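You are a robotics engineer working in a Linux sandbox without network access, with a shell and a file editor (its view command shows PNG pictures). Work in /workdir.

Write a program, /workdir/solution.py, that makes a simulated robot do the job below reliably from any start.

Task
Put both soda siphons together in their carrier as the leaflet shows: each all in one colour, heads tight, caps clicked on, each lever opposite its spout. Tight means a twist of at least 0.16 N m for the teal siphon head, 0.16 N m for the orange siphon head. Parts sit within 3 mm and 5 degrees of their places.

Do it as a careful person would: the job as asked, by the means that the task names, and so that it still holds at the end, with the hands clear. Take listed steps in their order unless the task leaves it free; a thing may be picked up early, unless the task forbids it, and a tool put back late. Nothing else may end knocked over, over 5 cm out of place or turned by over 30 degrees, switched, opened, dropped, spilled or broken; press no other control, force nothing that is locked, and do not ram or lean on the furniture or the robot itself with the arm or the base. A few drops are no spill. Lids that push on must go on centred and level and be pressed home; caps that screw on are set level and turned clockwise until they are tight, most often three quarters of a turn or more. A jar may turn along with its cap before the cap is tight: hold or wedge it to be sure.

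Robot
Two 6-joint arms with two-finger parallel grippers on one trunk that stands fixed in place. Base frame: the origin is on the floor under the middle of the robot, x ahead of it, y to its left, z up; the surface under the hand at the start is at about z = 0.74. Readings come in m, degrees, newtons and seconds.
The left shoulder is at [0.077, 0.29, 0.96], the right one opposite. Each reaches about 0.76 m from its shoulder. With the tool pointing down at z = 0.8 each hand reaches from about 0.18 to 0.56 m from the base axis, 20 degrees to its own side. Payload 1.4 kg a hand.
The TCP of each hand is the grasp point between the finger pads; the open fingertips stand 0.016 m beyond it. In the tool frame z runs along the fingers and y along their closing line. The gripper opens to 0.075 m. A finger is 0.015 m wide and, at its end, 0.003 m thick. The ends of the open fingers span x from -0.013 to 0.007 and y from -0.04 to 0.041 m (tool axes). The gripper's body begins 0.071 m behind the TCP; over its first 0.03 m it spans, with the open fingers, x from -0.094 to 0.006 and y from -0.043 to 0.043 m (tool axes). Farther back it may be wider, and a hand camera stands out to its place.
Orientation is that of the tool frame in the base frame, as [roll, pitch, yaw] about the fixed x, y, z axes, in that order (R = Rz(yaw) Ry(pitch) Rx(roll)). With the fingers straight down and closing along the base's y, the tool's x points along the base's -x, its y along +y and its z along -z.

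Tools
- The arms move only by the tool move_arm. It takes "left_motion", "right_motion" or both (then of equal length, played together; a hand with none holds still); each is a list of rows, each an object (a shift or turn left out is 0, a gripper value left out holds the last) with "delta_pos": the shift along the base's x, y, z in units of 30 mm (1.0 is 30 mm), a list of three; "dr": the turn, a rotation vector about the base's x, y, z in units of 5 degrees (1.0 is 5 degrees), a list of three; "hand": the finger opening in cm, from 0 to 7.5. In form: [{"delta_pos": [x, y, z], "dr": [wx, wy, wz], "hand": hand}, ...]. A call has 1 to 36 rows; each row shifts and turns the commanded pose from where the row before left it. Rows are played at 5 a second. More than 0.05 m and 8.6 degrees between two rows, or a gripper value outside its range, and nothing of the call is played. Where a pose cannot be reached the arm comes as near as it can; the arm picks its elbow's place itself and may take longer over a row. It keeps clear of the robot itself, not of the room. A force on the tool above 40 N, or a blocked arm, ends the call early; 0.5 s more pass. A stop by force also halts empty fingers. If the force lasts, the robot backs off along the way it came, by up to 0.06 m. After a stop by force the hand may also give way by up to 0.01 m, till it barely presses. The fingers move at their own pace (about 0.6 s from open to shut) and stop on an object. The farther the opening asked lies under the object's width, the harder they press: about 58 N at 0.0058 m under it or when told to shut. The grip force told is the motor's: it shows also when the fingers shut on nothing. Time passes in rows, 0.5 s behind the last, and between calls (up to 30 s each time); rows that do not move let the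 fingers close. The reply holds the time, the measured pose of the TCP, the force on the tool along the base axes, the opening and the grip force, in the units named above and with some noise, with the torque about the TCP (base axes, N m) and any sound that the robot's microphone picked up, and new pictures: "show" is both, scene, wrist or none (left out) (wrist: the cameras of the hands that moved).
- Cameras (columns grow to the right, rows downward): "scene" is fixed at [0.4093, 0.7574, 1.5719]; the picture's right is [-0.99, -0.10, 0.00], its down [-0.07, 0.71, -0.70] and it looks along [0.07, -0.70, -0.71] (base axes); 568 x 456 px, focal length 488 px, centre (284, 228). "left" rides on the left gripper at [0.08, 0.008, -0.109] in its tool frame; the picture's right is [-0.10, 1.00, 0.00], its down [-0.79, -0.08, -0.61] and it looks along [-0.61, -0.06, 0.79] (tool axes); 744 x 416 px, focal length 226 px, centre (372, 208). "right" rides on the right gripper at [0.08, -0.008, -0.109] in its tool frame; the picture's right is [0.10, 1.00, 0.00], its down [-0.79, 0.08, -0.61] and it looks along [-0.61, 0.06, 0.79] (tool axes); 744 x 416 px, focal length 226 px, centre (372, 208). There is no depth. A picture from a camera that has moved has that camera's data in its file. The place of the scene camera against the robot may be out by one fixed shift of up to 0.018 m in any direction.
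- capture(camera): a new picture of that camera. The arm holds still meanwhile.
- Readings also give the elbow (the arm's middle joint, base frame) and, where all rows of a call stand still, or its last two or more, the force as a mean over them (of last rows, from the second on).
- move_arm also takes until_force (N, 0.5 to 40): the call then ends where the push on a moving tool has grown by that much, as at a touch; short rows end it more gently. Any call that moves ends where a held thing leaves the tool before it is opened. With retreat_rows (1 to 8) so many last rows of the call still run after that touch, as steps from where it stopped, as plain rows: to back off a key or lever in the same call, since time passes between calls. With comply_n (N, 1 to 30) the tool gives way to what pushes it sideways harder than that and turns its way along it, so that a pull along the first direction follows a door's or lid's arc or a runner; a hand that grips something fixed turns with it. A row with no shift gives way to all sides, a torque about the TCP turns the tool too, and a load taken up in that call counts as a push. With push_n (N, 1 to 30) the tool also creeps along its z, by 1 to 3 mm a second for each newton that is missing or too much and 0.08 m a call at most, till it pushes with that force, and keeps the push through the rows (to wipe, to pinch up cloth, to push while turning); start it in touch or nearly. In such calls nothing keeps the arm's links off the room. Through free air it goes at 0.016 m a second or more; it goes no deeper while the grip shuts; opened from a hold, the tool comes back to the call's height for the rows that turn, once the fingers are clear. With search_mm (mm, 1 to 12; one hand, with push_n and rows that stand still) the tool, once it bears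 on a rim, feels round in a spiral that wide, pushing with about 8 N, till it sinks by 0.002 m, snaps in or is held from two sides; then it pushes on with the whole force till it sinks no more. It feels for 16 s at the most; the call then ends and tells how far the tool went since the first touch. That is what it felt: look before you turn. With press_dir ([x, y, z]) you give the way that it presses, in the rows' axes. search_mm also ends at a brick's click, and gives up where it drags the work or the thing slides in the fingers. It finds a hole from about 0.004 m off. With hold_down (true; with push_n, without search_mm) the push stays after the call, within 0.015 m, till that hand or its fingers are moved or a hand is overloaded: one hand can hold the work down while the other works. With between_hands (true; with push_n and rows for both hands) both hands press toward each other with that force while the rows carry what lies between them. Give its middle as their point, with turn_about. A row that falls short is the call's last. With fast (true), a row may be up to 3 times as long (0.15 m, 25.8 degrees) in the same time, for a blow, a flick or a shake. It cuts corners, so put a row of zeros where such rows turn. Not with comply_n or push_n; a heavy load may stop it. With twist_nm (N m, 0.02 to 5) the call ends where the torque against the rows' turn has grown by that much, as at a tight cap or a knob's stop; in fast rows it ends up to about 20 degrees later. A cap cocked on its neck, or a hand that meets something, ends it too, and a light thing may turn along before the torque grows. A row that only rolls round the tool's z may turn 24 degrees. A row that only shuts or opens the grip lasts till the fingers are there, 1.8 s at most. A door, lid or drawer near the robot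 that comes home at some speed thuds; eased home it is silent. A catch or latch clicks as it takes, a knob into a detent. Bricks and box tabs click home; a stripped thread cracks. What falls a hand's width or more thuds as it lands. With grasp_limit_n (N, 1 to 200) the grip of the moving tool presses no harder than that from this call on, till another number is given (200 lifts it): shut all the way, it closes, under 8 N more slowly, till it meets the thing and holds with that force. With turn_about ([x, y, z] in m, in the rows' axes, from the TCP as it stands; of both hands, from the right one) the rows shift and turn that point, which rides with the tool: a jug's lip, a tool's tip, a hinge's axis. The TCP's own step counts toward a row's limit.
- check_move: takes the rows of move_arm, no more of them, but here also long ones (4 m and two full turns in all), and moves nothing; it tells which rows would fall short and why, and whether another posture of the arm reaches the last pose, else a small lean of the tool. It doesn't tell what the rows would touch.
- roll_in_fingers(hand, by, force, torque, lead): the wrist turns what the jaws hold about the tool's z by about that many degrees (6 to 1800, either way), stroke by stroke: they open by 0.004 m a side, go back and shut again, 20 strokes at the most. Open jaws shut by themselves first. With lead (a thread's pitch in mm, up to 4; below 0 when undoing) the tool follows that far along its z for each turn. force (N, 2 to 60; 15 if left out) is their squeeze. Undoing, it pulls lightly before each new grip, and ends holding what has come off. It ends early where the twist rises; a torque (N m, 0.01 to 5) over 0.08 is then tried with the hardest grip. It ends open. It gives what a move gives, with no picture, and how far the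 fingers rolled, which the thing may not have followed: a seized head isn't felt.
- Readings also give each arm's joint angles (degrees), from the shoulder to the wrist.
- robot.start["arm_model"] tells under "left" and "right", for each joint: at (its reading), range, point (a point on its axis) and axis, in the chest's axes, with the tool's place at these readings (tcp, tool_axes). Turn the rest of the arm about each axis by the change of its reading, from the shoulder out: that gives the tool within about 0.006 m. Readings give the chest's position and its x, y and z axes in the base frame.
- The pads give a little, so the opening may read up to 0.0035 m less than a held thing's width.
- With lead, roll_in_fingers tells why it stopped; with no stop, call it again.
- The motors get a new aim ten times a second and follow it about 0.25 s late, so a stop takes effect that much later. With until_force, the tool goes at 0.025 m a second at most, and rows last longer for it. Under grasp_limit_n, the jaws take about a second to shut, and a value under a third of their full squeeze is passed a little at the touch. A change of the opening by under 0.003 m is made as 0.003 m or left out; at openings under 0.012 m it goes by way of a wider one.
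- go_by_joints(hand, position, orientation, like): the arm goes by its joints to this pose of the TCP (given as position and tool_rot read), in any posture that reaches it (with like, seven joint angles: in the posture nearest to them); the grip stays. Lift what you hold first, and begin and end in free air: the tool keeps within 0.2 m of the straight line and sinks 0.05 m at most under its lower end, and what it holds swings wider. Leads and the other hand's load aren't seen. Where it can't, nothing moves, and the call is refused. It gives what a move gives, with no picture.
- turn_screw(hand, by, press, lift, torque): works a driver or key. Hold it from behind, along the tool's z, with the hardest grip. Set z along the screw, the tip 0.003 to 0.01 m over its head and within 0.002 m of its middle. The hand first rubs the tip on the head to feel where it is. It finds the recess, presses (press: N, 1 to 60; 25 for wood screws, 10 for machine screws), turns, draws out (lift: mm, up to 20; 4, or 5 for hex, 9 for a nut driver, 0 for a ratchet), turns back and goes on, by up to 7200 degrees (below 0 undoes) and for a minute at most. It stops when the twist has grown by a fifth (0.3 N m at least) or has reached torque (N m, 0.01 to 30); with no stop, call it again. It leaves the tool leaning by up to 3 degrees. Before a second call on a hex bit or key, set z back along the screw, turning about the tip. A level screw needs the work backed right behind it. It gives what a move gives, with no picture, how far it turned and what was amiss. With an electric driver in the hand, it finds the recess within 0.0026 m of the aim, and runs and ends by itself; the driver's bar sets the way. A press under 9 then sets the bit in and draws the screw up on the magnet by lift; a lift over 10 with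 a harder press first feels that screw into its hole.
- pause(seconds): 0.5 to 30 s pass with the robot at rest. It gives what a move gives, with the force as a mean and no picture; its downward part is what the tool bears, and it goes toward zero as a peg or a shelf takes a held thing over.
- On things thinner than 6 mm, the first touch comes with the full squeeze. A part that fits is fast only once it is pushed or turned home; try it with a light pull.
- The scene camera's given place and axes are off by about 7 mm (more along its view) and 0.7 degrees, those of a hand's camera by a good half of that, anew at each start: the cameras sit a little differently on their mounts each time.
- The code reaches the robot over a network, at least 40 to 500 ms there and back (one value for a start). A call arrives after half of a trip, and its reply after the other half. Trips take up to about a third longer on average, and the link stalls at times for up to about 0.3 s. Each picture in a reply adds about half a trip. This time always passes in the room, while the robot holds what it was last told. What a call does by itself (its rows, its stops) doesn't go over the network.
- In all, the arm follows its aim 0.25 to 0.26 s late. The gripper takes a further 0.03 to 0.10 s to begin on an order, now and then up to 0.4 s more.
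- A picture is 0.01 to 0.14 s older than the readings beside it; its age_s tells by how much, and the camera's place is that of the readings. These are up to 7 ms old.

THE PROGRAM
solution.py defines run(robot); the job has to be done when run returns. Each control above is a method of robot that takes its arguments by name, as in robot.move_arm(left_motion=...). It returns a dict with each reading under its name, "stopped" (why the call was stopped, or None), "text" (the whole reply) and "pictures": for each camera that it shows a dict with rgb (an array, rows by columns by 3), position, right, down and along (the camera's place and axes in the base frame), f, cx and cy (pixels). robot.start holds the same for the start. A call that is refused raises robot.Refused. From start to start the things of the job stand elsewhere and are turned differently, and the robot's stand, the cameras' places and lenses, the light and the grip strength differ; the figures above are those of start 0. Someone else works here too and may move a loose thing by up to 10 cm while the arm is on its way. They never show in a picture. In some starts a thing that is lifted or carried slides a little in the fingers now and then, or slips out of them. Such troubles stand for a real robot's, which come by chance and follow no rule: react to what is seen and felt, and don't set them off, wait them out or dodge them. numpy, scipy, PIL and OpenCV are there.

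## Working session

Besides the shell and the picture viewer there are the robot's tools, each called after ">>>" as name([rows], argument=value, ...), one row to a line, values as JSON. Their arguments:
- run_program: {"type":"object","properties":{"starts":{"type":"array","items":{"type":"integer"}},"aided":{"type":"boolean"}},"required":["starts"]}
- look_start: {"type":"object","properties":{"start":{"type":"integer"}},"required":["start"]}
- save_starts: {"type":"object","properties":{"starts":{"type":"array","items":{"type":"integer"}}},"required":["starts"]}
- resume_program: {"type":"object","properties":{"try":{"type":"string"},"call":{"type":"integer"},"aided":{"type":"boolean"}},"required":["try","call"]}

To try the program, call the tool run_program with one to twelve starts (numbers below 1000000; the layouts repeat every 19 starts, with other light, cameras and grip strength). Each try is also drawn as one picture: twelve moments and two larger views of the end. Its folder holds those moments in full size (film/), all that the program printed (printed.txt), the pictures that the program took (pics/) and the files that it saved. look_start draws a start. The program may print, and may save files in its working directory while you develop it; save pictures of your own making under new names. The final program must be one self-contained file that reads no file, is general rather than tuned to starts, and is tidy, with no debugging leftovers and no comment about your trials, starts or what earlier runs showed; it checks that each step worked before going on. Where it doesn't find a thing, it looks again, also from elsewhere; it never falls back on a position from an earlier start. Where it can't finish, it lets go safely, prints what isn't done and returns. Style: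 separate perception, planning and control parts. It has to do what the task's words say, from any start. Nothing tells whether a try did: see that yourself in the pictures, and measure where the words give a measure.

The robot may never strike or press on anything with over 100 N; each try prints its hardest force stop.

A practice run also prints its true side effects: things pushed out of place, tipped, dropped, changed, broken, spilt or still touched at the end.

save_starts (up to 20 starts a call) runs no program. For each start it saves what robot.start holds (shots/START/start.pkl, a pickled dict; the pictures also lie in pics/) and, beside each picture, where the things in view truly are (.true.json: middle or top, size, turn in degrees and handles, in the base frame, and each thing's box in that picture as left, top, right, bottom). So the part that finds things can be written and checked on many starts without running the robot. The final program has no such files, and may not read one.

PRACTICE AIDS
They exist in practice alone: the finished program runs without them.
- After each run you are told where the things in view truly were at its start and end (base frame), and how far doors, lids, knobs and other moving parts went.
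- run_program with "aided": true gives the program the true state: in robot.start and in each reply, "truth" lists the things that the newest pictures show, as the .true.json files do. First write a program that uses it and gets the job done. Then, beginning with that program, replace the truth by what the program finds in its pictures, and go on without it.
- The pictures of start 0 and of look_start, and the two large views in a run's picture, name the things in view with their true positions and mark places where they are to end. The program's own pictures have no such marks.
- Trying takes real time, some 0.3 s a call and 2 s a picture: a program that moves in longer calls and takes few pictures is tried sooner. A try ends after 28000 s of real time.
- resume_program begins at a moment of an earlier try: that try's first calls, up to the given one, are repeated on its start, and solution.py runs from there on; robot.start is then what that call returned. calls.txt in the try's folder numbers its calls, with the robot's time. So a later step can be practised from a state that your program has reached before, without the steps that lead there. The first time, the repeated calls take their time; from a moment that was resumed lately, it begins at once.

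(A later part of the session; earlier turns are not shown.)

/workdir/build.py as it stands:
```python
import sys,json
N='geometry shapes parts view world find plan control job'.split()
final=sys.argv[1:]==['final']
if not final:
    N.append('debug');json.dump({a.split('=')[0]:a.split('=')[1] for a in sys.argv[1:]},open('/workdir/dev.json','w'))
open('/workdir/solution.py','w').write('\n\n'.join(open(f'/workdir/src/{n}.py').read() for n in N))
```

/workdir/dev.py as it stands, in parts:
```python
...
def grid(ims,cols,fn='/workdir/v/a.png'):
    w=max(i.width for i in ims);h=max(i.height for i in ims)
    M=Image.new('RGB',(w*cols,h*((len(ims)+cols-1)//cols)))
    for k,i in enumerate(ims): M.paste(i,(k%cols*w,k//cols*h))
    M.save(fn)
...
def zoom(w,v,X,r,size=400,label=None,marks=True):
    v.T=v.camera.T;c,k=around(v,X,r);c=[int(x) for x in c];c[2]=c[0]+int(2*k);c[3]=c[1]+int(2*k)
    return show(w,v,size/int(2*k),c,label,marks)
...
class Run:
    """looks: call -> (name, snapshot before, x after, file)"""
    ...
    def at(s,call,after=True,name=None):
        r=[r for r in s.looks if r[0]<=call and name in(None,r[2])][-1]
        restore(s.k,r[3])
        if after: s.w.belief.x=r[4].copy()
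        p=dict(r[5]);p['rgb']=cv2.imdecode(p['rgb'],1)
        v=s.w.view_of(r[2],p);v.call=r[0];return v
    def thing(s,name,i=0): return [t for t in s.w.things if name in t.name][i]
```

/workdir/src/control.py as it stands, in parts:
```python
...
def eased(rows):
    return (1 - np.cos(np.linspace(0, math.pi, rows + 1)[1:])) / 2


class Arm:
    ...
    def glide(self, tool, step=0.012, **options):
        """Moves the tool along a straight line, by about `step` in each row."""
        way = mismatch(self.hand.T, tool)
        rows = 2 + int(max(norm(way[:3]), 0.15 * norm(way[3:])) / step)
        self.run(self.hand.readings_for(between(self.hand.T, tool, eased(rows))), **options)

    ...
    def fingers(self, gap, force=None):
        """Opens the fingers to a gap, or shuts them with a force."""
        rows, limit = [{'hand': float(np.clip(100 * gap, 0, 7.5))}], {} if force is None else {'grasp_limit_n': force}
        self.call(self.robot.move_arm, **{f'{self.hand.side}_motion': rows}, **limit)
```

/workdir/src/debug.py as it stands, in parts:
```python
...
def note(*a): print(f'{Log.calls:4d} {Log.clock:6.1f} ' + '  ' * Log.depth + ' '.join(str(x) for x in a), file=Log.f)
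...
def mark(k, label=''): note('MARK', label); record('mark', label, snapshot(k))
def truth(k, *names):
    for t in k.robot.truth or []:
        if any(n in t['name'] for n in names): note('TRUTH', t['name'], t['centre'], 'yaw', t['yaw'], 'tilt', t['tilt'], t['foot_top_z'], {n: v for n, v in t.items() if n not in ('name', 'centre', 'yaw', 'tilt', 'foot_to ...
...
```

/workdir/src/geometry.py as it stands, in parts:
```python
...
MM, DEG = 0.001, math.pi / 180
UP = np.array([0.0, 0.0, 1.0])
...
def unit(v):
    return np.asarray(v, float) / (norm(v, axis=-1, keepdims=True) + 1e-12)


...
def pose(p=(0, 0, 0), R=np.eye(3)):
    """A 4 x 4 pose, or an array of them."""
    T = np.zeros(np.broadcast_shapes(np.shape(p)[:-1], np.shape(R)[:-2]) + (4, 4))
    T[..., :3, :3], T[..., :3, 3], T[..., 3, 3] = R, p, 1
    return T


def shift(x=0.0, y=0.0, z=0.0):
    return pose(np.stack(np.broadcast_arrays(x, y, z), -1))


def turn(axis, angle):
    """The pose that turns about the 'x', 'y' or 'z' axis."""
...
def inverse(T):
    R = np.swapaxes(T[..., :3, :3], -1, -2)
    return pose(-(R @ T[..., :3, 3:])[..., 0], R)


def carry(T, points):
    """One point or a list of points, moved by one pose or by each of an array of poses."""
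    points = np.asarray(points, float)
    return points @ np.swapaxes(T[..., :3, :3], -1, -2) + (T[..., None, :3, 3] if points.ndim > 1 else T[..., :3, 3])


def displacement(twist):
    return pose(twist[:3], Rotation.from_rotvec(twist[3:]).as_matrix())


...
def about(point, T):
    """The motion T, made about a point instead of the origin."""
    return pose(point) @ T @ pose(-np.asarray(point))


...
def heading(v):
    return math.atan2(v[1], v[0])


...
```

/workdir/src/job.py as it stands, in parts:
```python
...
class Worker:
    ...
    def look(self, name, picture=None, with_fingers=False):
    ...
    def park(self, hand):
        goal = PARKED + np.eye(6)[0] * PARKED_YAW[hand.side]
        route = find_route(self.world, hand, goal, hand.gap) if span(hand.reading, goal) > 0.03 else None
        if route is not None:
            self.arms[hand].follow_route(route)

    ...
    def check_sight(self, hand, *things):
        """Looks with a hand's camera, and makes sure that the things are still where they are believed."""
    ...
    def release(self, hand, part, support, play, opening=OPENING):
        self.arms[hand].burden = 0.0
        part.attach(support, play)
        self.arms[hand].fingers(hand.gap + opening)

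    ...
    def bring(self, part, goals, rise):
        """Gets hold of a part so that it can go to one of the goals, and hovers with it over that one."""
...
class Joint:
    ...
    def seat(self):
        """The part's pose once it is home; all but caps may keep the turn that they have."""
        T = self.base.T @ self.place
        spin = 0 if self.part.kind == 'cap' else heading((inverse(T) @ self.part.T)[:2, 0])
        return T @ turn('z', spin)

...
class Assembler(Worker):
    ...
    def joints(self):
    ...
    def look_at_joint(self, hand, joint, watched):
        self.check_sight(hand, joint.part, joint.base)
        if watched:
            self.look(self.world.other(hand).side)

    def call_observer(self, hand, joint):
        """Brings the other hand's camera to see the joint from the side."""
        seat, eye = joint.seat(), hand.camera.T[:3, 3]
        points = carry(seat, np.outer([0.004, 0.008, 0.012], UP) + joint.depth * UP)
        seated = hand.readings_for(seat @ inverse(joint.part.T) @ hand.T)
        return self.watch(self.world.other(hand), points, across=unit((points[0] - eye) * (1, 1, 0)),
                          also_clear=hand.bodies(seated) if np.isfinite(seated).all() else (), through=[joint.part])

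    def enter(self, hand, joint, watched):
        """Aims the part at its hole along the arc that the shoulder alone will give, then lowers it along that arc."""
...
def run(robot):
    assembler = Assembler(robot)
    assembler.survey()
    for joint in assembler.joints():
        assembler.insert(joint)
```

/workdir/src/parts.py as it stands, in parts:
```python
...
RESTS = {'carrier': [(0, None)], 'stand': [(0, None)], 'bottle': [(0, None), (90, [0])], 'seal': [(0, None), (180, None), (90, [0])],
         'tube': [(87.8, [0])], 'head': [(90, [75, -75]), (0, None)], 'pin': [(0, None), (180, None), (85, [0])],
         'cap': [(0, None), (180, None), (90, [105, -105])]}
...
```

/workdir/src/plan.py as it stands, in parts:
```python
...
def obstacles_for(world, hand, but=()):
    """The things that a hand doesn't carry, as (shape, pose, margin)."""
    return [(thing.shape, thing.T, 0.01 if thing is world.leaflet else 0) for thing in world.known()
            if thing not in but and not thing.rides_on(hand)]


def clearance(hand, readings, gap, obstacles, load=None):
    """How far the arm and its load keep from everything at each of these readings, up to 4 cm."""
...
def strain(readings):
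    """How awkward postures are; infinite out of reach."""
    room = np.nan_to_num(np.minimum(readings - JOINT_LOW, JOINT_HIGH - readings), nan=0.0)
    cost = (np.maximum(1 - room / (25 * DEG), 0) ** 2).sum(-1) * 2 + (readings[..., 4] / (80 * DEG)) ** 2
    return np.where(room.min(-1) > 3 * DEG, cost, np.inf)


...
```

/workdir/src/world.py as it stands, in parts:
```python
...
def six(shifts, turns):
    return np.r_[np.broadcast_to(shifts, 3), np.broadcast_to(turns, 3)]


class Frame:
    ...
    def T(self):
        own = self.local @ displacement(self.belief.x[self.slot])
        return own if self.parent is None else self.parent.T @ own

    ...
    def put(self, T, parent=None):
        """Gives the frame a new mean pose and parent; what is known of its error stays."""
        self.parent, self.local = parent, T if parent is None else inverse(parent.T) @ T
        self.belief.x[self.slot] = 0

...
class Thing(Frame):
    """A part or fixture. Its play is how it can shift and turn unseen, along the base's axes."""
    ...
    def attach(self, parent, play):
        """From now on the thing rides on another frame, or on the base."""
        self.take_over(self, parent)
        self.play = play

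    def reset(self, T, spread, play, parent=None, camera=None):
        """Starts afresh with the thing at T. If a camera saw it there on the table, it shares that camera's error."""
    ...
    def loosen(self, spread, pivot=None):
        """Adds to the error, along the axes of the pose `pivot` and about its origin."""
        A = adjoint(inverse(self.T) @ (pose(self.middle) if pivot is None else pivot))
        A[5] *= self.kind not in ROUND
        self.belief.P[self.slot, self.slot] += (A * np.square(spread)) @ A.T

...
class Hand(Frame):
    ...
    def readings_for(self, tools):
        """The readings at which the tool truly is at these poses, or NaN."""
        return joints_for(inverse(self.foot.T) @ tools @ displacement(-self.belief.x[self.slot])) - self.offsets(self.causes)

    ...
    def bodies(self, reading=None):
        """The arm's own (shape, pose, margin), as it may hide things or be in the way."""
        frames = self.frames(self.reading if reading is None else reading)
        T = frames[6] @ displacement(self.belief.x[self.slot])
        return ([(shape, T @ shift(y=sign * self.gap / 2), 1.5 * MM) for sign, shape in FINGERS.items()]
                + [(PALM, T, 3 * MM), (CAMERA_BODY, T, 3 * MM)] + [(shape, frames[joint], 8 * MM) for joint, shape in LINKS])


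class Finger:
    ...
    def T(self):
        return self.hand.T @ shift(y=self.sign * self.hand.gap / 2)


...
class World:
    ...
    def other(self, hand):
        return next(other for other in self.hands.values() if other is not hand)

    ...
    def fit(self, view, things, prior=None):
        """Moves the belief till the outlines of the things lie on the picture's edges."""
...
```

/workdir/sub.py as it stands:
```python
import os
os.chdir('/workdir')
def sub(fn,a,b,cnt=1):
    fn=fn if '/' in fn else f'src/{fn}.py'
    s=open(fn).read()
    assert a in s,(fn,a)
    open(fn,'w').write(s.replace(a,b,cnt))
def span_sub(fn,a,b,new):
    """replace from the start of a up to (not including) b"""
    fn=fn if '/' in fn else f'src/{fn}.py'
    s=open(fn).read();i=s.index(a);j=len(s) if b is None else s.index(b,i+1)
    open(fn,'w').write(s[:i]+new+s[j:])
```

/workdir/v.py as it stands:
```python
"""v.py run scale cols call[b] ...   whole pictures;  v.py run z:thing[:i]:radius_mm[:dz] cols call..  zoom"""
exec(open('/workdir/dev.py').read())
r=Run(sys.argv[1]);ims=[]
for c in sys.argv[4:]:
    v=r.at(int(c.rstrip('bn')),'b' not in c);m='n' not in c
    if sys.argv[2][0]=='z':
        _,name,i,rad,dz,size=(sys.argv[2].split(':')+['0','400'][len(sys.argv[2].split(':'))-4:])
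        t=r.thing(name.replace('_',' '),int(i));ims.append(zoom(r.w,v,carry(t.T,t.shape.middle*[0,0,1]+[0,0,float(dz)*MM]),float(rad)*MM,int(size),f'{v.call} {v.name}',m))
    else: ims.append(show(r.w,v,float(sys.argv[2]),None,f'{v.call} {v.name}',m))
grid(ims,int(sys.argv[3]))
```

```bash
cd /workdir && cat > e3.py <<'E'
def script(k):
    w=k.world
    js=k.joints();j=js[6];part=j.part
    hand=k.bring(part,j.goals,j.depth+0.025).hand;arm=k.arms[hand];truth(k,'teal siphon head')
    k.check_sight(hand,part,j.base)
    watched=k.call_observer(hand,j)
    arm.glide(j.seat()@shift(z=j.depth+0.008)@inverse(part.T)@hand.T)
    k.look_at_joint(hand,j,watched);mark(k,'above')
    k.enter(hand,j,watched)
    k.look_at_joint(hand,j,watched);truth(k,'teal siphon head');mark(k,'entered')
    arm.glide(j.seat()@shift(z=0.012)@inverse(part.T)@hand.T,step=0.005,free=False)
    k.look_at_joint(hand,j,watched);truth(k,'teal siphon head');mark(k,'low')
    k.release(hand,part,j.base,Thing.LOOSE);part.loosen(six((MM,MM,5*MM),2*DEG))
    k.look_at_joint(hand,j,watched);truth(k,'teal siphon head');mark(k,'released')
E
python3 build.py resume=013_start0:187 script=e3.py
```

```text
(no output)
```

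>>> resume_program(try="013_start0", call=187, aided=true)

```text
start 0: the program ran to its end; ended at 387 s after 23 calls; force stops 0; side effects: none; picture: runs/014_start0/film.png
truly, at the start (base frame, m): teal siphon bottle middle [0.461, 0.403, 0.817], turned -59.0 degrees; rubber neck seal middle [0.484, 0.303, 0.747], turned 65.0 degrees; dip tube middle [0.479, -0.183, 0.819], turned -115.0 degrees; brass valve pin middle [0.449, 0.036, 0.756], turned 96.0 degrees; orange siphon bottle middle [0.564, 0.221, 0.817], turned 79.0 degrees; rubber neck seal middle [0.41, 0.047, 0.747], turned 91.0 degrees; dip tube middle [0.452, -0.241, 0.819], turned -115.0 degrees; brass valve pin middle [0.545, -0.345, 0.756], turned 4.0 degrees; teal siphon head middle [0.625, -0.257, 0.756], turned 91.0 degrees; teal lever cap middle [0.635, -0.171, 0.754], turned 176.0 degrees; orange siphon head middle [0.687, -0.354, 0.756], turned 22.0 degrees; orange lever cap middle [0.454, -0.34, 0.754], turned 94.0 degrees; siphon carrier middle [0.55, 0.02, 0.762], turned -90.0 degrees; tube stand middle [0.466, -0.212, 0.769], turned -115.0 degrees
truly, at the end (base frame, m): teal siphon bottle middle [0.552, 0.082, 0.829], turned -91.0 degrees; rubber neck seal middle [0.552, 0.082, 0.908], turned 52.0 degrees; dip tube middle [0.552, 0.082, 0.856], turned -91.0 degrees; brass valve pin middle [0.449, 0.036, 0.756], turned 96.0 degrees; orange siphon bottle middle [0.551, -0.042, 0.829], turned 48.0 degrees; rubber neck seal middle [0.41, 0.047, 0.747], turned 91.0 degrees; dip tube middle [0.452, -0.24, 0.819], turned -115.0 degrees; brass valve pin middle [0.545, -0.345, 0.756], turned 4.0 degrees; teal siphon head middle [0.291, 0.182, 0.755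], turned 113.0 degrees; teal lever cap middle [0.635, -0.171, 0.754], turned 176.0 degrees; orange siphon head middle [0.687, -0.354, 0.756], turned 22.0 degrees; orange lever cap middle [0.454, -0.34, 0.754], turned 94.0 degrees; siphon carrier middle [0.55, 0.02, 0.762], turned -90.0 degrees; tube stand middle [0.466, -0.211, 0.769], turned -115.0 degrees
, part)
    ~~~~~~~~~~~~~~~~^^^^^^^^^^^^
  File "solution.py", line 1655, in check_sight
    raise Setback(f"the {thing.name} isn't where it was")
<run_path>.Setback: the teal head isn't where it was


210 calls, 387 s, real 142 s, cpu 40 s, 512 MB
```

```bash
cd /workdir && cut -c1-200 runs/014_start0/log.txt
```

```text
 187  304.2 RESUMED 013_start0 187 snapshot of 187 [array([ 0. ,  0.1, -0. , -0. ,  0. , -0. ]), array([ 0. ,  0. ,  0. ,  0. , -0.1, -0. ])]
 187  304.2 take teal head right lean 113 at [ 0.6  -0.27  0.76] q [ 2. 67. 51. 40.  1. -2.]
 189  316.9   run right 37 rows miss [-0.1 -0.6 -1.   1.1  0.2  0.3] [ 1.7 -0.4 10.4  0.1 -0.5  0.2]
 190  316.9   look right cam 0.7mm 0.24deg wcarrier:353/95^1.8 thead:282/98^2.1 ohead:272/97^1.5 tcap:140/99^1.6
 191  318.4   trim 1 calls [ -4.6  -1.4 -10.2  -0.3   1.0  -1.1] -> [ 2.8  0.9  6.5  0.1 -1.2 -0.1] True
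 192  320.5   run right 4 rows miss [-0.1 -0.  -0.  -0.1 -0.   0.1] [ 0.8 -1.0  0.3 -0.1 -0.2  0.0]
 193  320.5   look right cam 1.0mm 0.15deg wcarrier:246/97^6.3 thead:327/97^1.3 ohead:164/95^1.5 tcap:166/99^1.4 bpin:298/97^1.2
 195  323.1   trim 2 calls [-0.2  0.1 -3.8  0.1  0.1  0.0] -> [ 1.0  0.7 -0.0  0.0 -0.1  0.3] True
 196  325.1   fingers (0, 40) 40.0
 197  327.3   run right 5 rows miss [ 0.1  0.5 -0.1  0.  -0.  -0.1] [-1.2  0.9 -4.5 -0.0  0.5  0.0]
 198  327.3   look right cam 0.2mm 0.17deg wcarrier:316/97^1.8 thead:299/88 ohead:294/98 tcap:142/99 bpin:100/99
 198  327.3 set_down teal head right lean 114 at [0.29 0.15 0.76] q [62. 54. 76. 28. -1. -4.]
 198  327.3   park left
 199  363.0     run left 22 rows miss [-0.4 -0.6  0.7 -0.5  0.2 -0.3] [-0.6 -1.3 -0.8  0.4 -0.2 -0.4]
 201  376.9   run right 56 rows miss [-0.   0.2 -0.4  0.3 -0.1 -0.1] [ 0.3  0.2  0.0 -0.1  0.0 -0.1]
 202  376.9   look right cam 2.5mm 0.35deg wcarrier:418/98^4.2 tbottle:132/99^4.3 thead:298/88 rseal:282/98^2.2 bpin:234/97^3.8
 203  379.8   run right 5 rows miss [ 0.1  0.2  0.  -0.4 -0.3 -0.1] [ 0.6  0.8 -1.0  0.1 -0.3 -0.1]
 204  379.8   look right cam 1.1mm 0.16deg wcarrier:424/96^1.6 tbottle:121/99^1.9 thead:304/87 rseal:339/99^1.3
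 207  383.4   trim 3 calls [-0.1 -1.1 -5.0  0.1  0.1  0.1] -> [-0.1  0.3 -1.0  0.2 -0.1  0.3] True
 208  384.4   fingers (0.056,) 56.0
 209  386.6   run right 5 rows miss [ 0.   0.   0.7 -0.2 -0.1  0. ] [-1.5 -2.6 -3.6 -0.5  0.2  0.0]
 210  386.6   look right cam 1.1mm 0.25deg wcarrier:427/98^1.5 tbottle:176/99^1.6 rseal:296/99^1.1 bpin:225/97^1.2 MISSED:teal head
 210  386.6   SETBACK the teal head isn't where it was
 210  386.6 Traceback (most recent call last):
  File "solution.py", line 1948, in run
    if DEV.get('script'): exec(open('/workdir/' + DEV['script']).read(), globals()); script(k or Assembler(robot))
                                                                                     ~~~~~~^^^^^^^^^^^^^^^^^^^^^^^
  File "<string>", line 4, in script
  File "solution.py", line 1720, in bring
    self.set_down(part, leg)
    ~~~~~~~~~~~~~^^^^^^^^^^^
  File "solution.py", line 1871, in g
    try: r = f(*a, **k)
             ~^^^^^^^^^
  File "solution.py", line 1706, in set_down
    self.check_sight(hand, part)
    ~~~~~~~~~~~~~~~~^^^^^^^^^^^^
  File "solution.py", line 1655, in check_sight
    raise Setback(f"the {thing.name} isn't where it was")
<run_path>.Setback: the teal head isn't where it was
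```

```bash
cd /workdir && python3 v.py 014_start0 z:teal_head:0:60:0:400 4 190 190n 193 193n 198 198n 202 202n 204 204n 210 210n; python3 - <<'E'
exec(open('/workdir/dev.py').read())
r=Run('014_start0')
for c in (190,198,202,204,210):
    r.at(c);t=r.thing('teal head')
    print(c,[x for x in r.calls[c][4]['truth'] if 'teal siphon head' in x['name']], t.T[:3,3], t.T[:3,2], t.T[:3,0])
E
```

```text
190 [{'name': 'teal siphon head', 'centre': [0.625, -0.257, 0.756], 'size': [0.042, 0.073, 0.056], 'yaw': 91.0, 'tilt': 90, 'foot_top_z': [0.727, 0.786]}] [ 0.6  -0.27  0.76] [1.   0.03 0.02] [-0.03  0.96 -0.26]
198 [{'name': 'teal siphon head', 'centre': [0.624, -0.257, 0.796], 'size': [0.042, 0.073, 0.056], 'yaw': 89.0, 'tilt': 91, 'foot_top_z': [0.766, 0.826]}] [ 0.6  -0.27  0.8 ] [ 1.    0.03 -0.01] [-0.03  0.97 -0.23]
202 [{'name': 'teal siphon head', 'centre': [0.291, 0.177, 0.802], 'size': [0.042, 0.073, 0.056], 'yaw': 150.0, 'tilt': 90, 'foot_top_z': [0.772, 0.833]}] [0.29 0.15 0.81] [ 0.5   0.87 -0.  ] [-0.84  0.48 -0.26]
204 [{'name': 'teal siphon head', 'centre': [0.291, 0.178, 0.761], 'size': [0.042, 0.073, 0.056], 'yaw': 151.0, 'tilt': 89, 'foot_top_z': [0.73, 0.792]}] [0.29 0.15 0.77] [ 0.5   0.86 -0.  ] [-0.83  0.48 -0.26]
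210 [{'name': 'teal siphon head', 'centre': [0.291, 0.182, 0.755], 'size': [0.042, 0.073, 0.056], 'yaw': 113.0, 'tilt': 107, 'foot_top_z': [0.715, 0.795]}] [0.29 0.15 0.76] [0.5  0.87 0.  ] [-0.84  0.48 -0.26]
```

View /workdir/v/a.png

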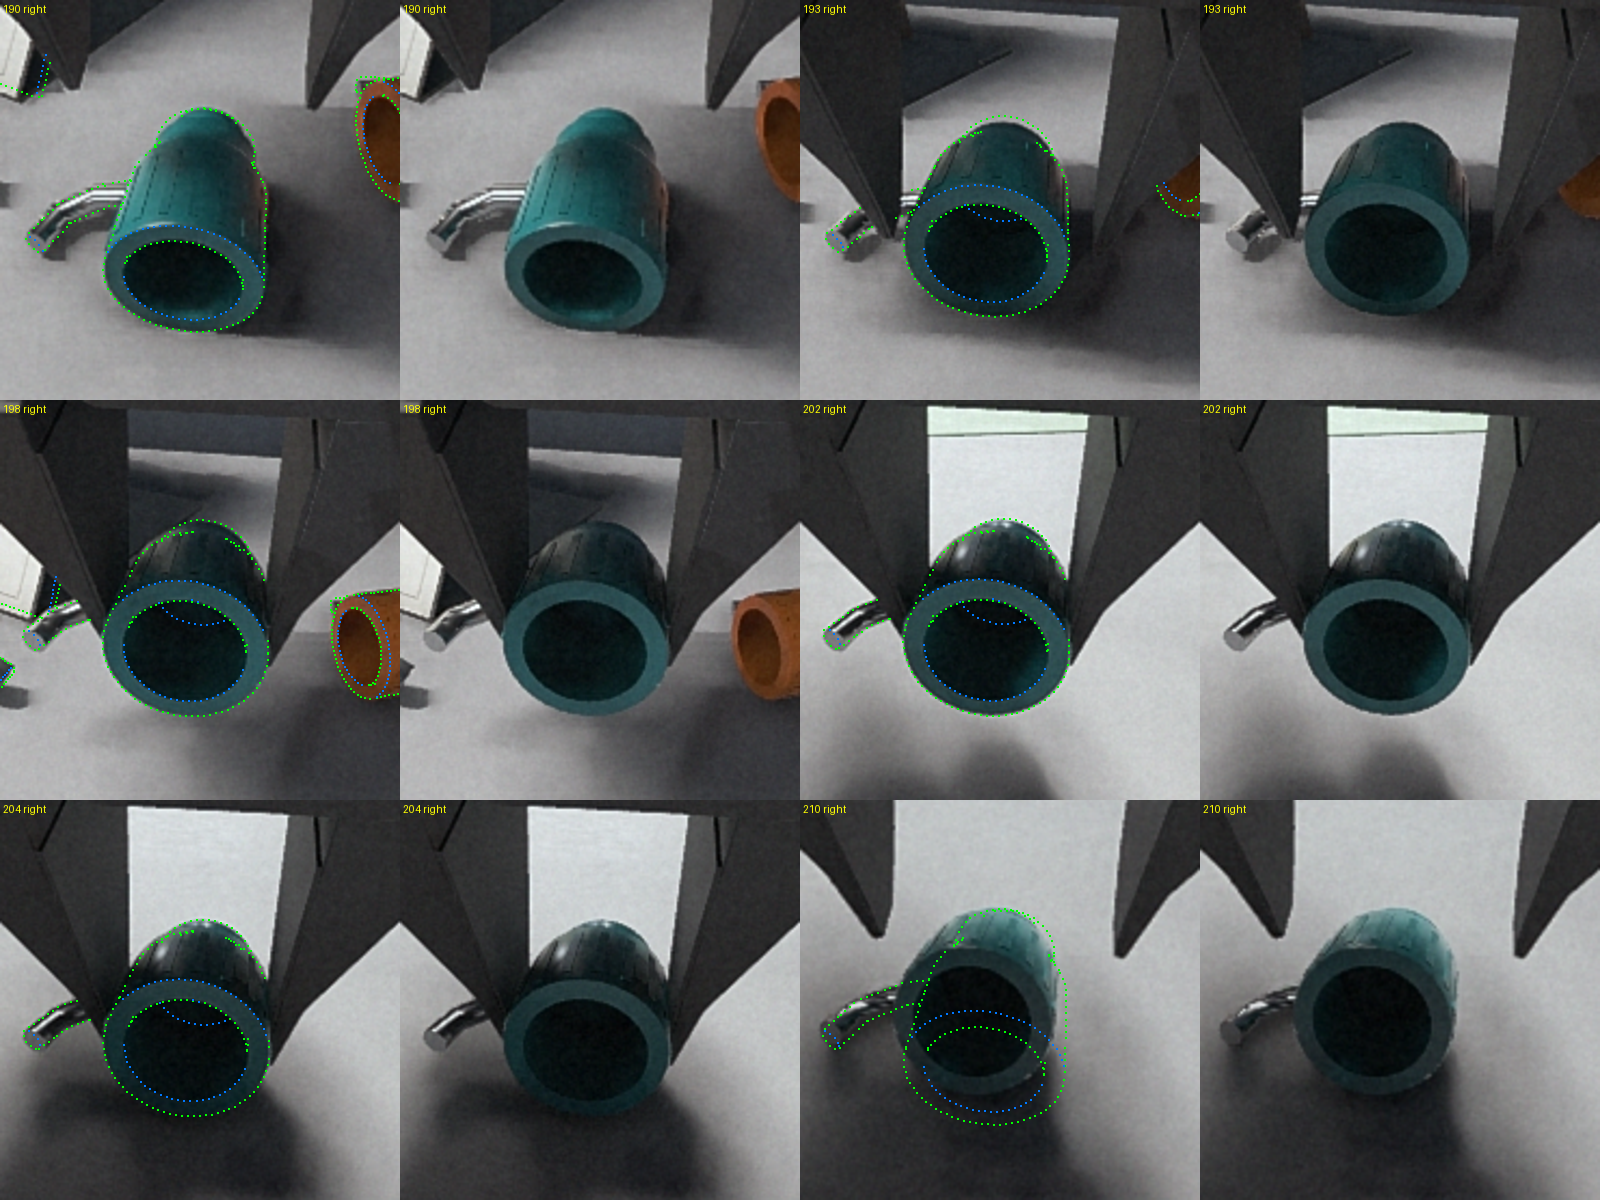

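```bash
cd /workdir && cat refit.py fitshape.py t10.py | cut -c1-220; cat > t11.py <<'E'
exec(open('/workdir/dev.py').read())
r=Run('014_start0');w=r.w
v=r.at(210);t=r.thing('teal head')
T0=t.T
piv=carry(T0,[0,0,0.03]);side=unit(np.cross(UP,T0[:3,2]))
T=about(piv,displacement(six(0,side*17*DEG)))@T0
t.reset(T,six((4*MM,4*MM,MM),5*DEG),Thing.SLIDES)
s=w.fit(v,[t])[t];print(s.edged,s.coloured,t.T, math.degrees(math.acos(t.T[2,2])), math.degrees(math.pi-heading(t.T[2,:2]*[1,-1])))
print(carry(t.T,t.shape.skin)[:,2].min())
grid([zoom(w,v,t.middle,0.06,600)],1)
E
python3 t11.py
```

```text
exec(open('/workdir/fitshape.py').read())
def gather(runs,kind,zmax=0.3,most=60,want=lambda t,r:True):
    obs=[]
    for run in runs:
        r=Run(run);w=r.w;last={}
        for L in r.looks:
            if L[2]=='scene': continue
            v=r.at(L[0],name=L[2]);v.T=v.camera.T
            for t in w.known():
                if t.kind!=kind or not want(t,r): continue
                u,z=v.project(t.middle);rel=inverse(v.T)@t.T
                if not(v.shows(u,z,5) and z<zmax) or (t,L[2]) in last and norm(last[t,L[2]]-rel[:3,3])<0.01: continue
                last[t,L[2]]=rel[:3,3]
                B=[(o.shape,o.T,MM) for o in w.known() if o is not t]+w.robot_bodies(v)
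                o=Outline(v,t.shape,t.T);n0=len(o);drop_hidden(v,[o],B)
                if len(o)>0.4*n0: obs.append(dict(view=v,T=t.T,parts=[(t.colour,np.eye(4))],prior=[1e-3]*3+[1*DEG]*3,group=len(obs),block=B,z=z))
    obs.sort(key=lambda o:o['z']);print(len(obs),'obs');return obs[:most]
def finish(build,th,G,obs,rad,dz=0,n=8):
    S=build(th);ims=[]
    for o in obs[::max(1,len(obs)//(2*n))][:n]:
        T=o['T']@displacement(G[o['group']]);s=S[o['parts'][0][0]];c,k=around(o['view'],carry(T,s.middle*[0,0,1]+[0,0,dz]),rad)
        ims.append(draw(o['view'],[(s,T)],240/k,c,block=[b[:2] for b in o['block']]))
    grid(ims,4)
exec(open('/workdir/dev.py').read())
from scipy.spatial import cKDTree
def fit_shape(build,theta,sig,obs,stages=(4,2.5,2,1.5),names=None):
    """obs: dicts(view, parts=[(key,local T)], T, prior(6 sig, local axes), group, block, keep). build(theta)->{key:shape}"""
    theta=np.array(theta,float);t0=theta.copy();n=len(theta)
    groups=sorted({o['group'] for o in obs});G={g:np.zeros(6) for g in groups}
    for si,reach in enumerate(stages):
        S=build(theta);SP=[build(theta+np.eye(n)[k]*0.3) for k in range(n)] if si>0 else []
        rows=[]
        for o in obs:
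            v=o['view'];B=o['T']@displacement(G[o['group']])
            items=[(S[k],B@L) for k,L in o['parts']]
            ols=[Outline(v,s,T,260) for s,T in items]
            drop_hidden(v,ols,[(s,T,0) for s,T in items]+o.get('block',[]))
            for (k,L),(s,T),ol in zip(o['parts'],items,ols):
                if 'keep' in o: ol.keep(o['keep'](ol))
                if len(ol)<4: continue
                off,w=(ol.seek_colour if reach>5 else ol.seek_edge)(v,np.full(len(ol),reach))
                _,A=ol.slopes(v,T);D=np.zeros((len(ol),n))
                for j,sp in enumerate(SP):
                    o2=Outline(v,sp[k],T,900)
                    d,i=cKDTree(np.c_[o2.local*1000,o2.normals*3]).query(np.c_[ol.local*1000,ol.normals*3])
                    D[:,j]=((o2.pixels[i]-ol.pixels)*o2.normals[i]).sum(1)/0.3*(d<2.5)
                D[abs(D)<0.03]=0;D=D.clip(-6,6)
                rows.append((groups.index(o['group']),A@adjoint(B),D,off,w,o['prior']))
        N=n+6*len(groups);x=np.zeros(N)
        for it in range(5):
            H=np.zeros((N,N));g=np.zeros(N);H[range(n),range(n)]=1/np.array(sig)**2;g[:n]=(t0-theta)/np.array(sig)**2;done=set();res=[]
            for gi,A,D,off,w,pr in rows:
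                idx=np.r_[0:n,n+6*gi:n+6*gi+6];M=np.c_[D,A];r=off-M@x[idx];ww=w/(1+(r/(reach/3))**2)**2/0.6**2
                H[np.ix_(idx,idx)]+=M.T@(M*ww[:,None]);g[idx]+=M.T@(ww*off);res.append(r[w>0])
                if gi not in done:
                    done.add(gi);k=idx[n:];H[k,k]+=1/np.array(pr)**2;g[k]-=G[groups[gi]]/np.array(pr)**2
            x=np.linalg.solve(H+np.eye(N)*1e-9,g)
        theta+=x[:n]
        for gi,gg in enumerate(groups): G[gg]+=x[n+6*gi:n+6*gi+6]
        print('reach',reach,'res',np.median(abs(np.concatenate(res))).round(3),theta)
    print('sd',np.sqrt(np.diag(np.linalg.inv(H+np.eye(N)*1e-9))[:n]))
    return theta,G
def toolT(o,s): return pose(o[s+'_position'],Rotation.from_euler('xyz',o[s+'_tool_rot'],degrees=True).as_matrix())
exec(open('/workdir/refit.py').read())
obs=gather(['008'],'bottle',0.36)
def build(t):
    PROFILES['bottle']=[(0,0),(t[0],0),(t[1],3),(t[1],78),(t[2],87),(t[3],95),(t[4],102),(t[5],108),(t[6],t[7]),(t[6],t[8]),(t[9],t[8]+.5),(t[9],t[10]),(t[11],155),(t[12],155),(t[12],10),(0,10)]
    return {c:part_shape('bottle',c) for c in('teal','orange')}
th,G=fit_shape(build,[34.5,37.5,36.8,34,28.5,22,15.8,114,138,14.7,154,14,9.5],[2,.2,1,2,2,2,.5,2,2,.5,1,.5,.5],obs,(3,2.5,2,2,1.5))
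finish(build,th,G,obs,0.06,0.035)
0.47368421052631576 0.7192982456140351 [[-0.85 -0.16  0.5   0.29]
 [ 0.4   0.42  0.81  0.16]
 [-0.34  0.89 -0.29  0.77]
 [ 0.    0.    0.    1.  ]] 107.02400703398015 290.99723187689756
0.7401971759310604
```

View /workdir/v/a.png

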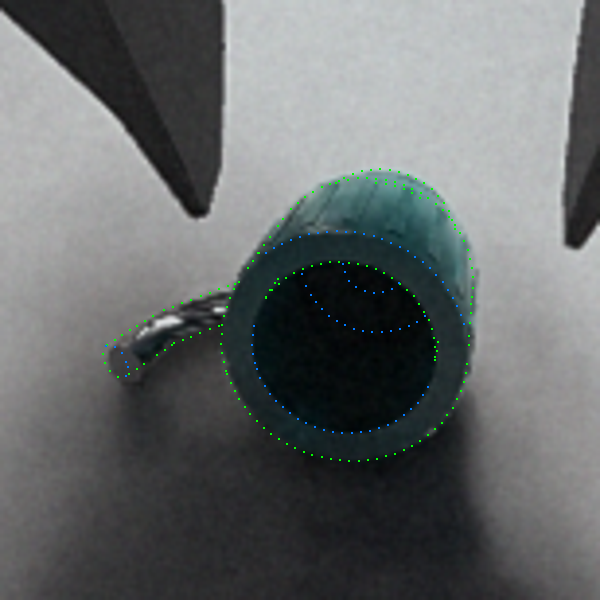

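```bash
cd /workdir && python3 - <<'E'
from sub import *
sub('parts',"'head': [(90, [75, -75]), (0, None)]","'head': [(90, [75, -75]), (107, [69, -69]), (0, None)]")
s=open('e3.py').read()
s=s.replace("    hand=k.bring","""    T0=part.T;part.reset(about(carry(T0,[0,0,0.03]),displacement(six(0,unit(np.cross(UP,T0[:3,2]))*17*DEG)))@T0,six((4*MM,4*MM,MM),5*DEG),Thing.SLIDES)
    k.look('right')
    hand=k.bring""")
open('e3.py','w').write(s)
E
python3 build.py resume=014_start0:210 script=e3.py
```

```text
(no output)
```

>>> resume_program(try="014_start0", call=210, aided=true)

```text
start 0: the program ran to its end; ended at 456 s after 43 calls; force stops 0; side effects: none; picture: runs/015_start0/film.png
truly, at the start (base frame, m): teal siphon bottle middle [0.461, 0.403, 0.817], turned -59.0 degrees; rubber neck seal middle [0.484, 0.303, 0.747], turned 65.0 degrees; dip tube middle [0.479, -0.183, 0.819], turned -115.0 degrees; brass valve pin middle [0.449, 0.036, 0.756], turned 96.0 degrees; orange siphon bottle middle [0.564, 0.221, 0.817], turned 79.0 degrees; rubber neck seal middle [0.41, 0.047, 0.747], turned 91.0 degrees; dip tube middle [0.452, -0.241, 0.819], turned -115.0 degrees; brass valve pin middle [0.545, -0.345, 0.756], turned 4.0 degrees; teal siphon head middle [0.625, -0.257, 0.756], turned 91.0 degrees; teal lever cap middle [0.635, -0.171, 0.754], turned 176.0 degrees; orange siphon head middle [0.687, -0.354, 0.756], turned 22.0 degrees; orange lever cap middle [0.454, -0.34, 0.754], turned 94.0 degrees; siphon carrier middle [0.55, 0.02, 0.762], turned -90.0 degrees; tube stand middle [0.466, -0.212, 0.769], turned -115.0 degrees
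truly, at the end (base frame, m): teal siphon bottle middle [0.551, 0.081, 0.829], turned -91.0 degrees; orange siphon bottle middle [0.551, -0.042, 0.829], turned 48.0 degrees; rubber neck seal middle [0.41, 0.047, 0.747], turned 91.0 degrees; dip tube middle [0.452, -0.24, 0.819], turned -115.0 degrees; brass valve pin middle [0.545, -0.345, 0.756], turned 4.0 degrees; teal siphon head middle [0.565, 0.089, 0.934], turned 119.0 degrees; teal lever cap middle [0.635, -0.171, 0.754], turned 176.0 degrees; orange siphon head middle [0.687, -0.354, 0.756], turned 22.0 degrees; siphon carrier middle [0.55, 0.02, 0.762], turned -90.0 degrees; tube stand middle [0.466, -0.211, 0.769], turned -115.0 degrees; soda siphon leaflet middle [0.845, -0.022, 0.873], turned -110.0 degrees
~~~~~~~~^^^^^^^^^^^^^^^^^^^^^^^^^^^^^^
  File "solution.py", line 1655, in check_sight
    raise Setback(f"the {thing.name} isn't where it was")
<run_path>.Setback: the teal bottle isn't where it was


253 calls, 456 s, real 111 s, cpu 10 s, 337 MB
```

```bash
cd /workdir && cut -c1-180 runs/015_start0/log.txt
```

```text
 210  386.7 RESUMED 014_start0 210 snapshot of 210 [array([-0. ,  0.1, -0. , -0. , -0. ,  0. ]), array([-0.,  0., -0., -0., -0.,  0.])]
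 211  386.7 look right cam 2.5mm 0.30deg wcarrier:427/97^1.6 tbottle:176/99^1.6 thead:284/76^6.5 rseal:296/99^1.2 bpin:225/97^1.3
 211  386.7 take teal head left lean 75 at [0.29 0.16 0.77] q [ -1.  46. 109.  48. -24.  56.]
 211  386.7   park right
 213  400.3     run right 45 rows miss [-0.2 -0.7 -0.1  0.1  0.3  0.1] [-1.4  0.6  4.2 -0.2 -0.8  0.1]
 214  406.5   run left 25 rows miss [0.1 0.3 0.  0.2 0.1 0.2] [-1.3  0.9 -1.1  0.2  0.6  0.3]
 215  406.5   look left cam 2.5mm 0.57deg wcarrier:541/96^4.0 thead:215/98^3.0 rseal:160/99^2.9 bpin:184/86^3.6
 215  406.5   trim 0 calls [-0.2 -1.5  0.9 -0.5 -0.3 -0.9] -> [-0.2 -1.5  0.9 -0.5 -0.3 -0.9] True
 216  409.4   run left 5 rows miss [ 0.2  0.  -0.  -0.4  0.2 -0.2] [ 1.8  1.2 -1.1  0.1 -0.6 -0.1]
 217  409.4   look left cam 1.2mm 0.19deg wcarrier:307/99^3.5 thead:348/98^1.0 rseal:236/99^1.6 bpin:100/95^1.9
 219  412.0   trim 2 calls [-2.2 -1.7 -2.1  0.1  0.5 -0.0] -> [ 0.7 -0.3  0.9  0.1 -0.4  0.1] True
 220  413.9   fingers (0, 40) 32.8
 221  416.1   run left 5 rows miss [-0.   0.5 -0.1 -0.2 -0.  -0.1] [ 0.1 -0.1 -2.2 -0.0  0.1 -0.1]
 222  416.1   look left cam 1.0mm 0.08deg wcarrier:539/98^1.2 thead:334/98^1.6 rseal:160/99 bpin:183/97^1.1
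 224  427.0 run left 33 rows miss [ 0.2  0.4 -0.7  1.2 -0.4 -0.3] [ 1.1  1.0 -3.4  0.5  0.8 -0.2]
 224  427.0 TRUTH teal siphon head [0.569, 0.091, 0.967] yaw 118.0 tilt 0 [0.939, 0.996] {}
 225  427.0 look left cam 2.0mm 0.20deg tbottle:61/86^2.3 obottle:252/97^3.9 wtube:90/99^1.8 thead:328/98 ohead:79/99 rseal:55/99^2.3
 225  427.0 watch right
 226  434.5   run right 28 rows miss [ 0.   0.4 -0.1  0.2 -0.1 -0.1] [-0.3  0.1 -3.5 -0.3  0.5 -0.1]
 226  434.5 watching True from [-153.92 -171.56   57.44]
 227  436.1 run left 2 rows miss [ 0.2  0.3 -0.6  0.3 -0.1 -0.1] [ 2.6  0.9  0.3  0.1 -0.0  0.1]
 228  436.1 look left cam 1.2mm 0.05deg tbottle:101/98^1.2 obottle:275/98^1.1 wtube:52/99^1.2 thead:328/98 ohead:62/99 rseal:56/99^1.2 bpin:27/99
 229  436.1 look right cam 1.2mm 0.13deg tbottle:190/75^2.4 obottle:125/86^5.7 thead:143/96 rseal:28/98^2.3
 229  436.1 OFFSET [ 4.0 -2.4 40.9 -0.2 -0.1 -0.0] +- [0.2 0.2 0.1 0.2 0.2 0.2]
 229  436.1 MARK above
 229  436.1 enter 
 234  442.1   trim 5 calls [ 4.2 -0.2  4.6 -0.1  0.2 -0.0] -> [-0.0 -0.3 -0.7 -0.4 -1.2 -0.0] True
 235  442.1   look left cam 0.2mm 0.09deg tbottle:127/96 obottle:277/98^5.6 wtube:39/99 wtube:26/94 thead:326/98 ohead:72/99^1.1 rseal:51/99 bpin:33/99^1.1
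 236  442.1   look right cam 0.6mm 0.06deg tbottle:190/74 obottle:155/86^1.8 thead:145/96^1.2 rseal:28/86
 236  442.1   OFFSET [ 0.2 -0.8 35.8  0.1  1.2 -0.0] +- [0.2 0.2 0.1 0.2 0.2 0.2]
 239  446.2   trim 3 calls [ 0.4  0.5 -0.6 -0.5 -1.1 -0.1] -> [ 0.3 -0.0  0.4 -0.4 -1.0 -0.0] True
 240  446.2   look left cam 0.1mm 0.03deg tbottle:128/96 obottle:277/98 wtube:43/99 wtube:26/94 thead:330/98 ohead:83/99 rseal:52/99 bpin:32/99
 241  446.2   look right cam 0.1mm 0.03deg tbottle:190/74 obottle:155/98 thead:145/86 rseal:32/97
 241  446.2   OFFSET [ 0.5 -0.7 36.9 -0.0  1.0  0.0] +- [0.2 0.2 0.1 0.2 0.2 0.2]
 242  448.2   trim 1 calls [ 0.6  0.2  0.4 -0.5 -0.9 -0.1] -> [-0.1 -0.1 -0.6 -0.4 -1.1 -0.0] True
 243  448.2   look left cam 0.1mm 0.02deg tbottle:127/96 obottle:279/99 wtube:36/99 wtube:30/95 thead:330/98 ohead:77/99 rseal:51/99 bpin:36/99
 244  448.2   look right cam 0.1mm 0.03deg tbottle:191/74 obottle:154/98 thead:146/97 rseal:30/86
 244  448.2   OFFSET [ 0.2 -0.0 35.8  0.2  1.2 -0.0] +- [0.2 0.2 0.1 0.2 0.2 0.2]
 246  451.2 entered True [-0.3  0.8 27.0  1.0  1.8 -0.0]
 247  451.2 look left cam 0.3mm 0.07deg tbottle:164/96 obottle:288/97 wtube:46/97 thead:331/98 ohead:39/99 rseal:33/99 bpin:82/98
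 248  451.2 look right cam 0.1mm 0.02deg tbottle:191/74 obottle:154/97 thead:147/86
 248  451.2 OFFSET [-0.1  0.6 26.8  1.0  1.8 -0.0] +- [0.2 0.2 0.2 0.2 0.2 0.2]
 248  451.2 TRUTH teal siphon head [0.567, 0.089, 0.944] yaw 118.0 tilt 1 [0.916, 0.973] {}
 248  451.2 MARK entered
 249  454.3 run left 5 rows miss [ 0.1 -0.3 -0.1 -0.1 -0.3  0.1] [ 0.3 -0.4  3.7 -0.3 -0.4 -0.2]
 250  454.3 look left cam 0.8mm 0.07deg tbottle:212/96 obottle:257/98 wtube:51/99^1.1 thead:330/98 bpin:98/98
 251  454.3 look right cam 0.0mm 0.01deg tbottle:173/75 obottle:154/99 thead:153/76
 251  454.3 OFFSET [ 0.6  0.1 16.5 -0.5 -0.4 -0.0] +- [0.2 0.2 0.2 0.2 0.2 0.2]
 251  454.3 TRUTH teal siphon head [0.567, 0.09, 0.934] yaw 119.0 tilt 1 [0.906, 0.963] {}
 251  454.3 MARK low
 252  456.2 fingers (0.0488,) 48.8
 253  456.2 look left cam 0.1mm 0.02deg obottle:254/98 wtube:51/99 thead:368/98^2.3 bpin:98/98 MISSED:teal bottle
 253  456.2 SETBACK the teal bottle isn't where it was
 253  456.2 Traceback (most recent call last):
  File "solution.py", line 1948, in run
    if DEV.get('script'): exec(open('/workdir/' + DEV['script']).read(), globals()); script(k or Assembler(robot))
                                                                                     ~~~~~~^^^^^^^^^^^^^^^^^^^^^^^
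  File "<string>", line 16, in script
  File "solution.py", line 1871, in g
    try: r = f(*a, **k)
             ~^^^^^^^^^
  File "solution.py", line 1762, in look_at_joint
    self.check_sight(hand, joint.part, joint.base)
    ~~~~~~~~~~~~~~~~^^^^^^^^^^^^^^^^^^^^^^^^^^^^^^
  File "solution.py", line 1655, in check_sight
    raise Setback(f"the {thing.name} isn't where it was")
<run_path>.Setback: the teal bottle isn't where it was
```

```bash
cd /workdir && python3 v.py 015_start0 z:teal_head:0:70:-10:400 4 225 228 229 229n 243 244 248 250 251 251n 253 253n
```

```text
(no output)
```

View /workdir/v/a.png

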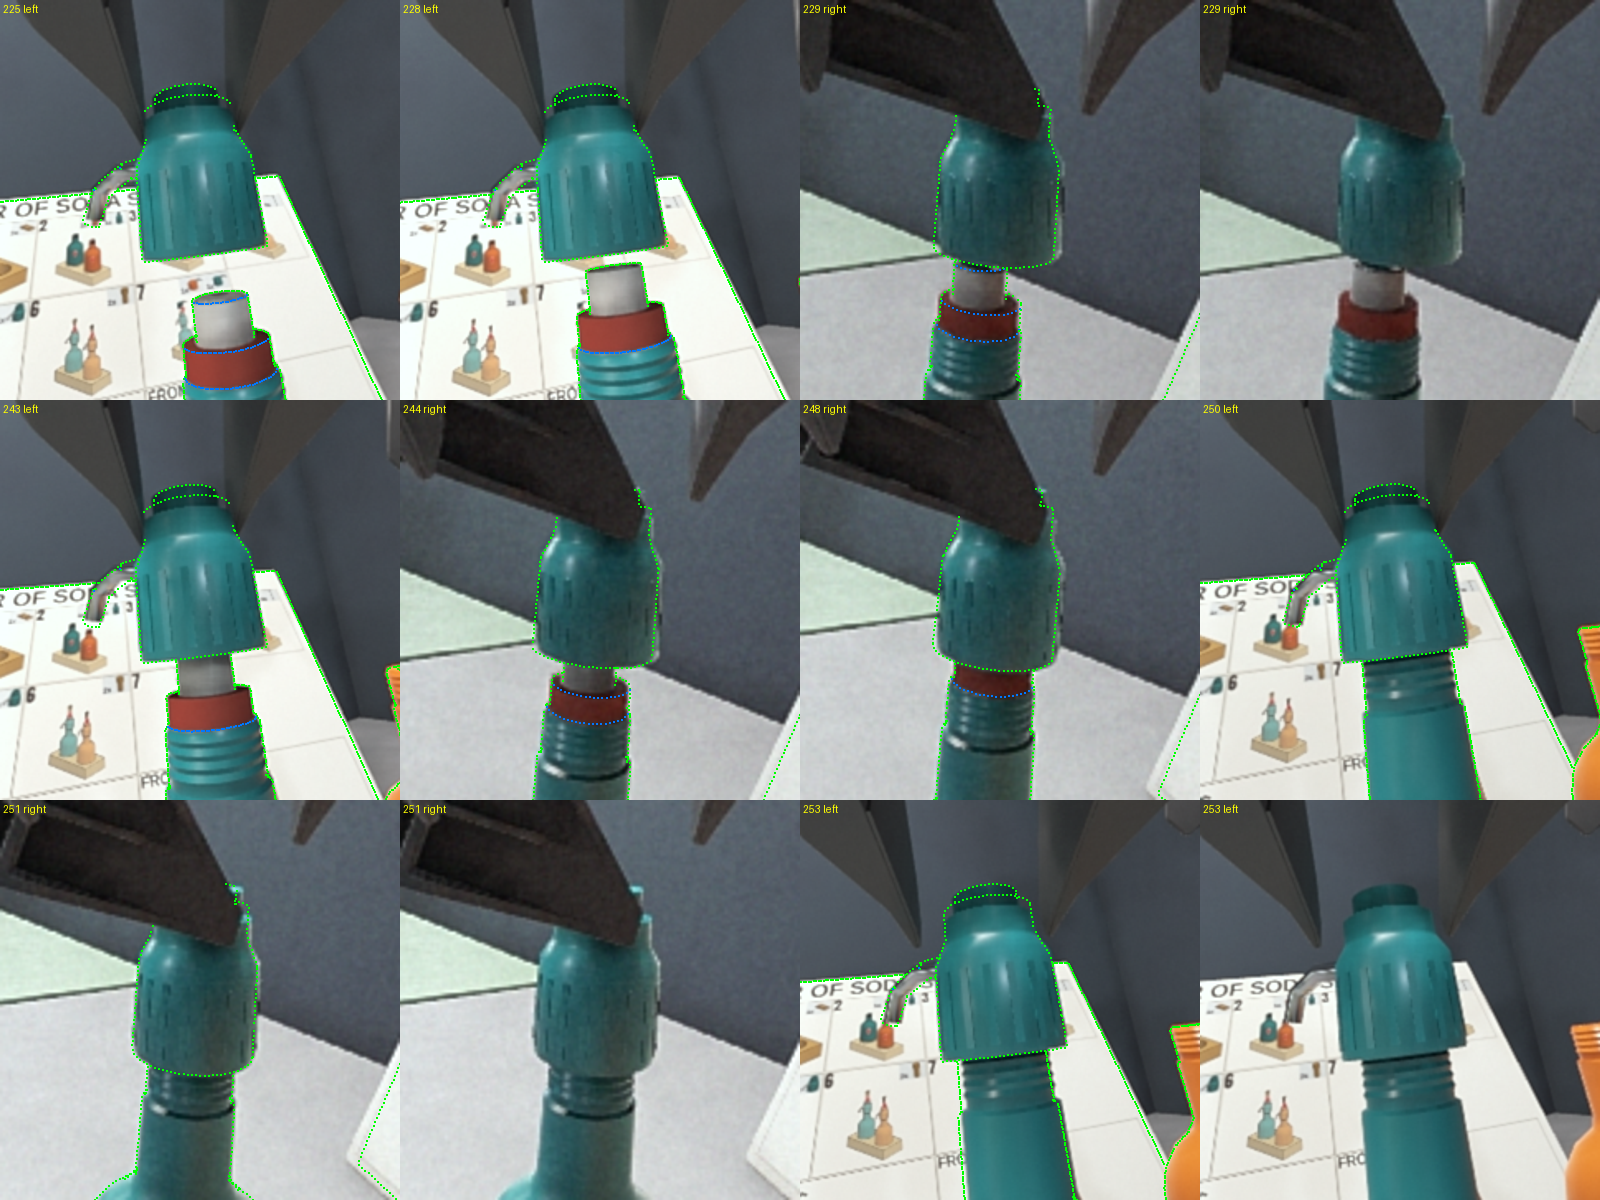

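```bash
cd /workdir && cat > e4.py <<'E'
def tell(k,hand,label=''):
    tr={t['name']:t for t in k.robot.truth}
    h,b,c=(tr.get(n) for n in('teal siphon head','teal siphon bottle','siphon carrier'))
    note('STATE',label,'head',h and (h['yaw'],h['tilt'],h['foot_top_z'][0]),'bottle',b and (b['centre'],b['yaw'],b['tilt']),'carrier',c and (c['centre'],c['yaw']))
def reach(k,hand,c,sign,gap):
    a=np.arange(0,150,5)*DEG*sign
    q=hand.readings_for(pose(c)@turn('z',a)@pose(-c)@hand.T);ok=np.isfinite(strain(q))
    n=len(ok) if ok.all() else ok.argmin()
    w=k.world
    cl=clearance(hand,q[:n],gap,obstacles_for(w,hand,[w.heads[0],w.tubes[0],w.seals[0]])+w.other(hand).bodies())
    n=n if (cl>0.008).all() else (cl>0.008).argmin()
    return a[max(n-1,0)]
def swing(k,hand,c,a,**o):
    n=3+int(abs(a)/(5*DEG))
    k.arms[hand].run(hand.readings_for(pose(c)@turn('z',a*eased(n))@pose(-c)@hand.T),free=False,**o)
def script(k):
    w=k.world;js=k.joints();j=js[6];part=j.part;hand=w.hands['left'];arm=k.arms[hand]
    k.park(w.other(hand))
    c=j.seat()[:3,3]
    note('range',reach(k,hand,c,1,0.045)/DEG,reach(k,hand,c,-1,0.045)/DEG)
    part.attach(j.base,Thing.LOOSE)
    for s in range(3):
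        a=reach(k,hand,c,-1,0.045);a=max(a,-80*DEG)
        k.robot.capture(camera='left');tell(k,hand,'before')
        for half in range(2):
            swing(k,hand,c,a/2);k.robot.capture(camera='left');tell(k,hand,f'swung {a/2/DEG:.0f}')
        arm.fingers(0.043)
        k.robot.capture(camera='left');tell(k,hand,'open')
        part.put(about(c,turn('z',a))@part.T,j.base)
        b=min(reach(k,hand,c,1,0.045),80*DEG);swing(k,hand,c,b)
        arm.fingers(0,20)
    k.robot.capture(camera='left');tell(k,hand,'end')
E
python3 build.py resume=015_start0:251 script=e4.py
```

```text
(no output)
```

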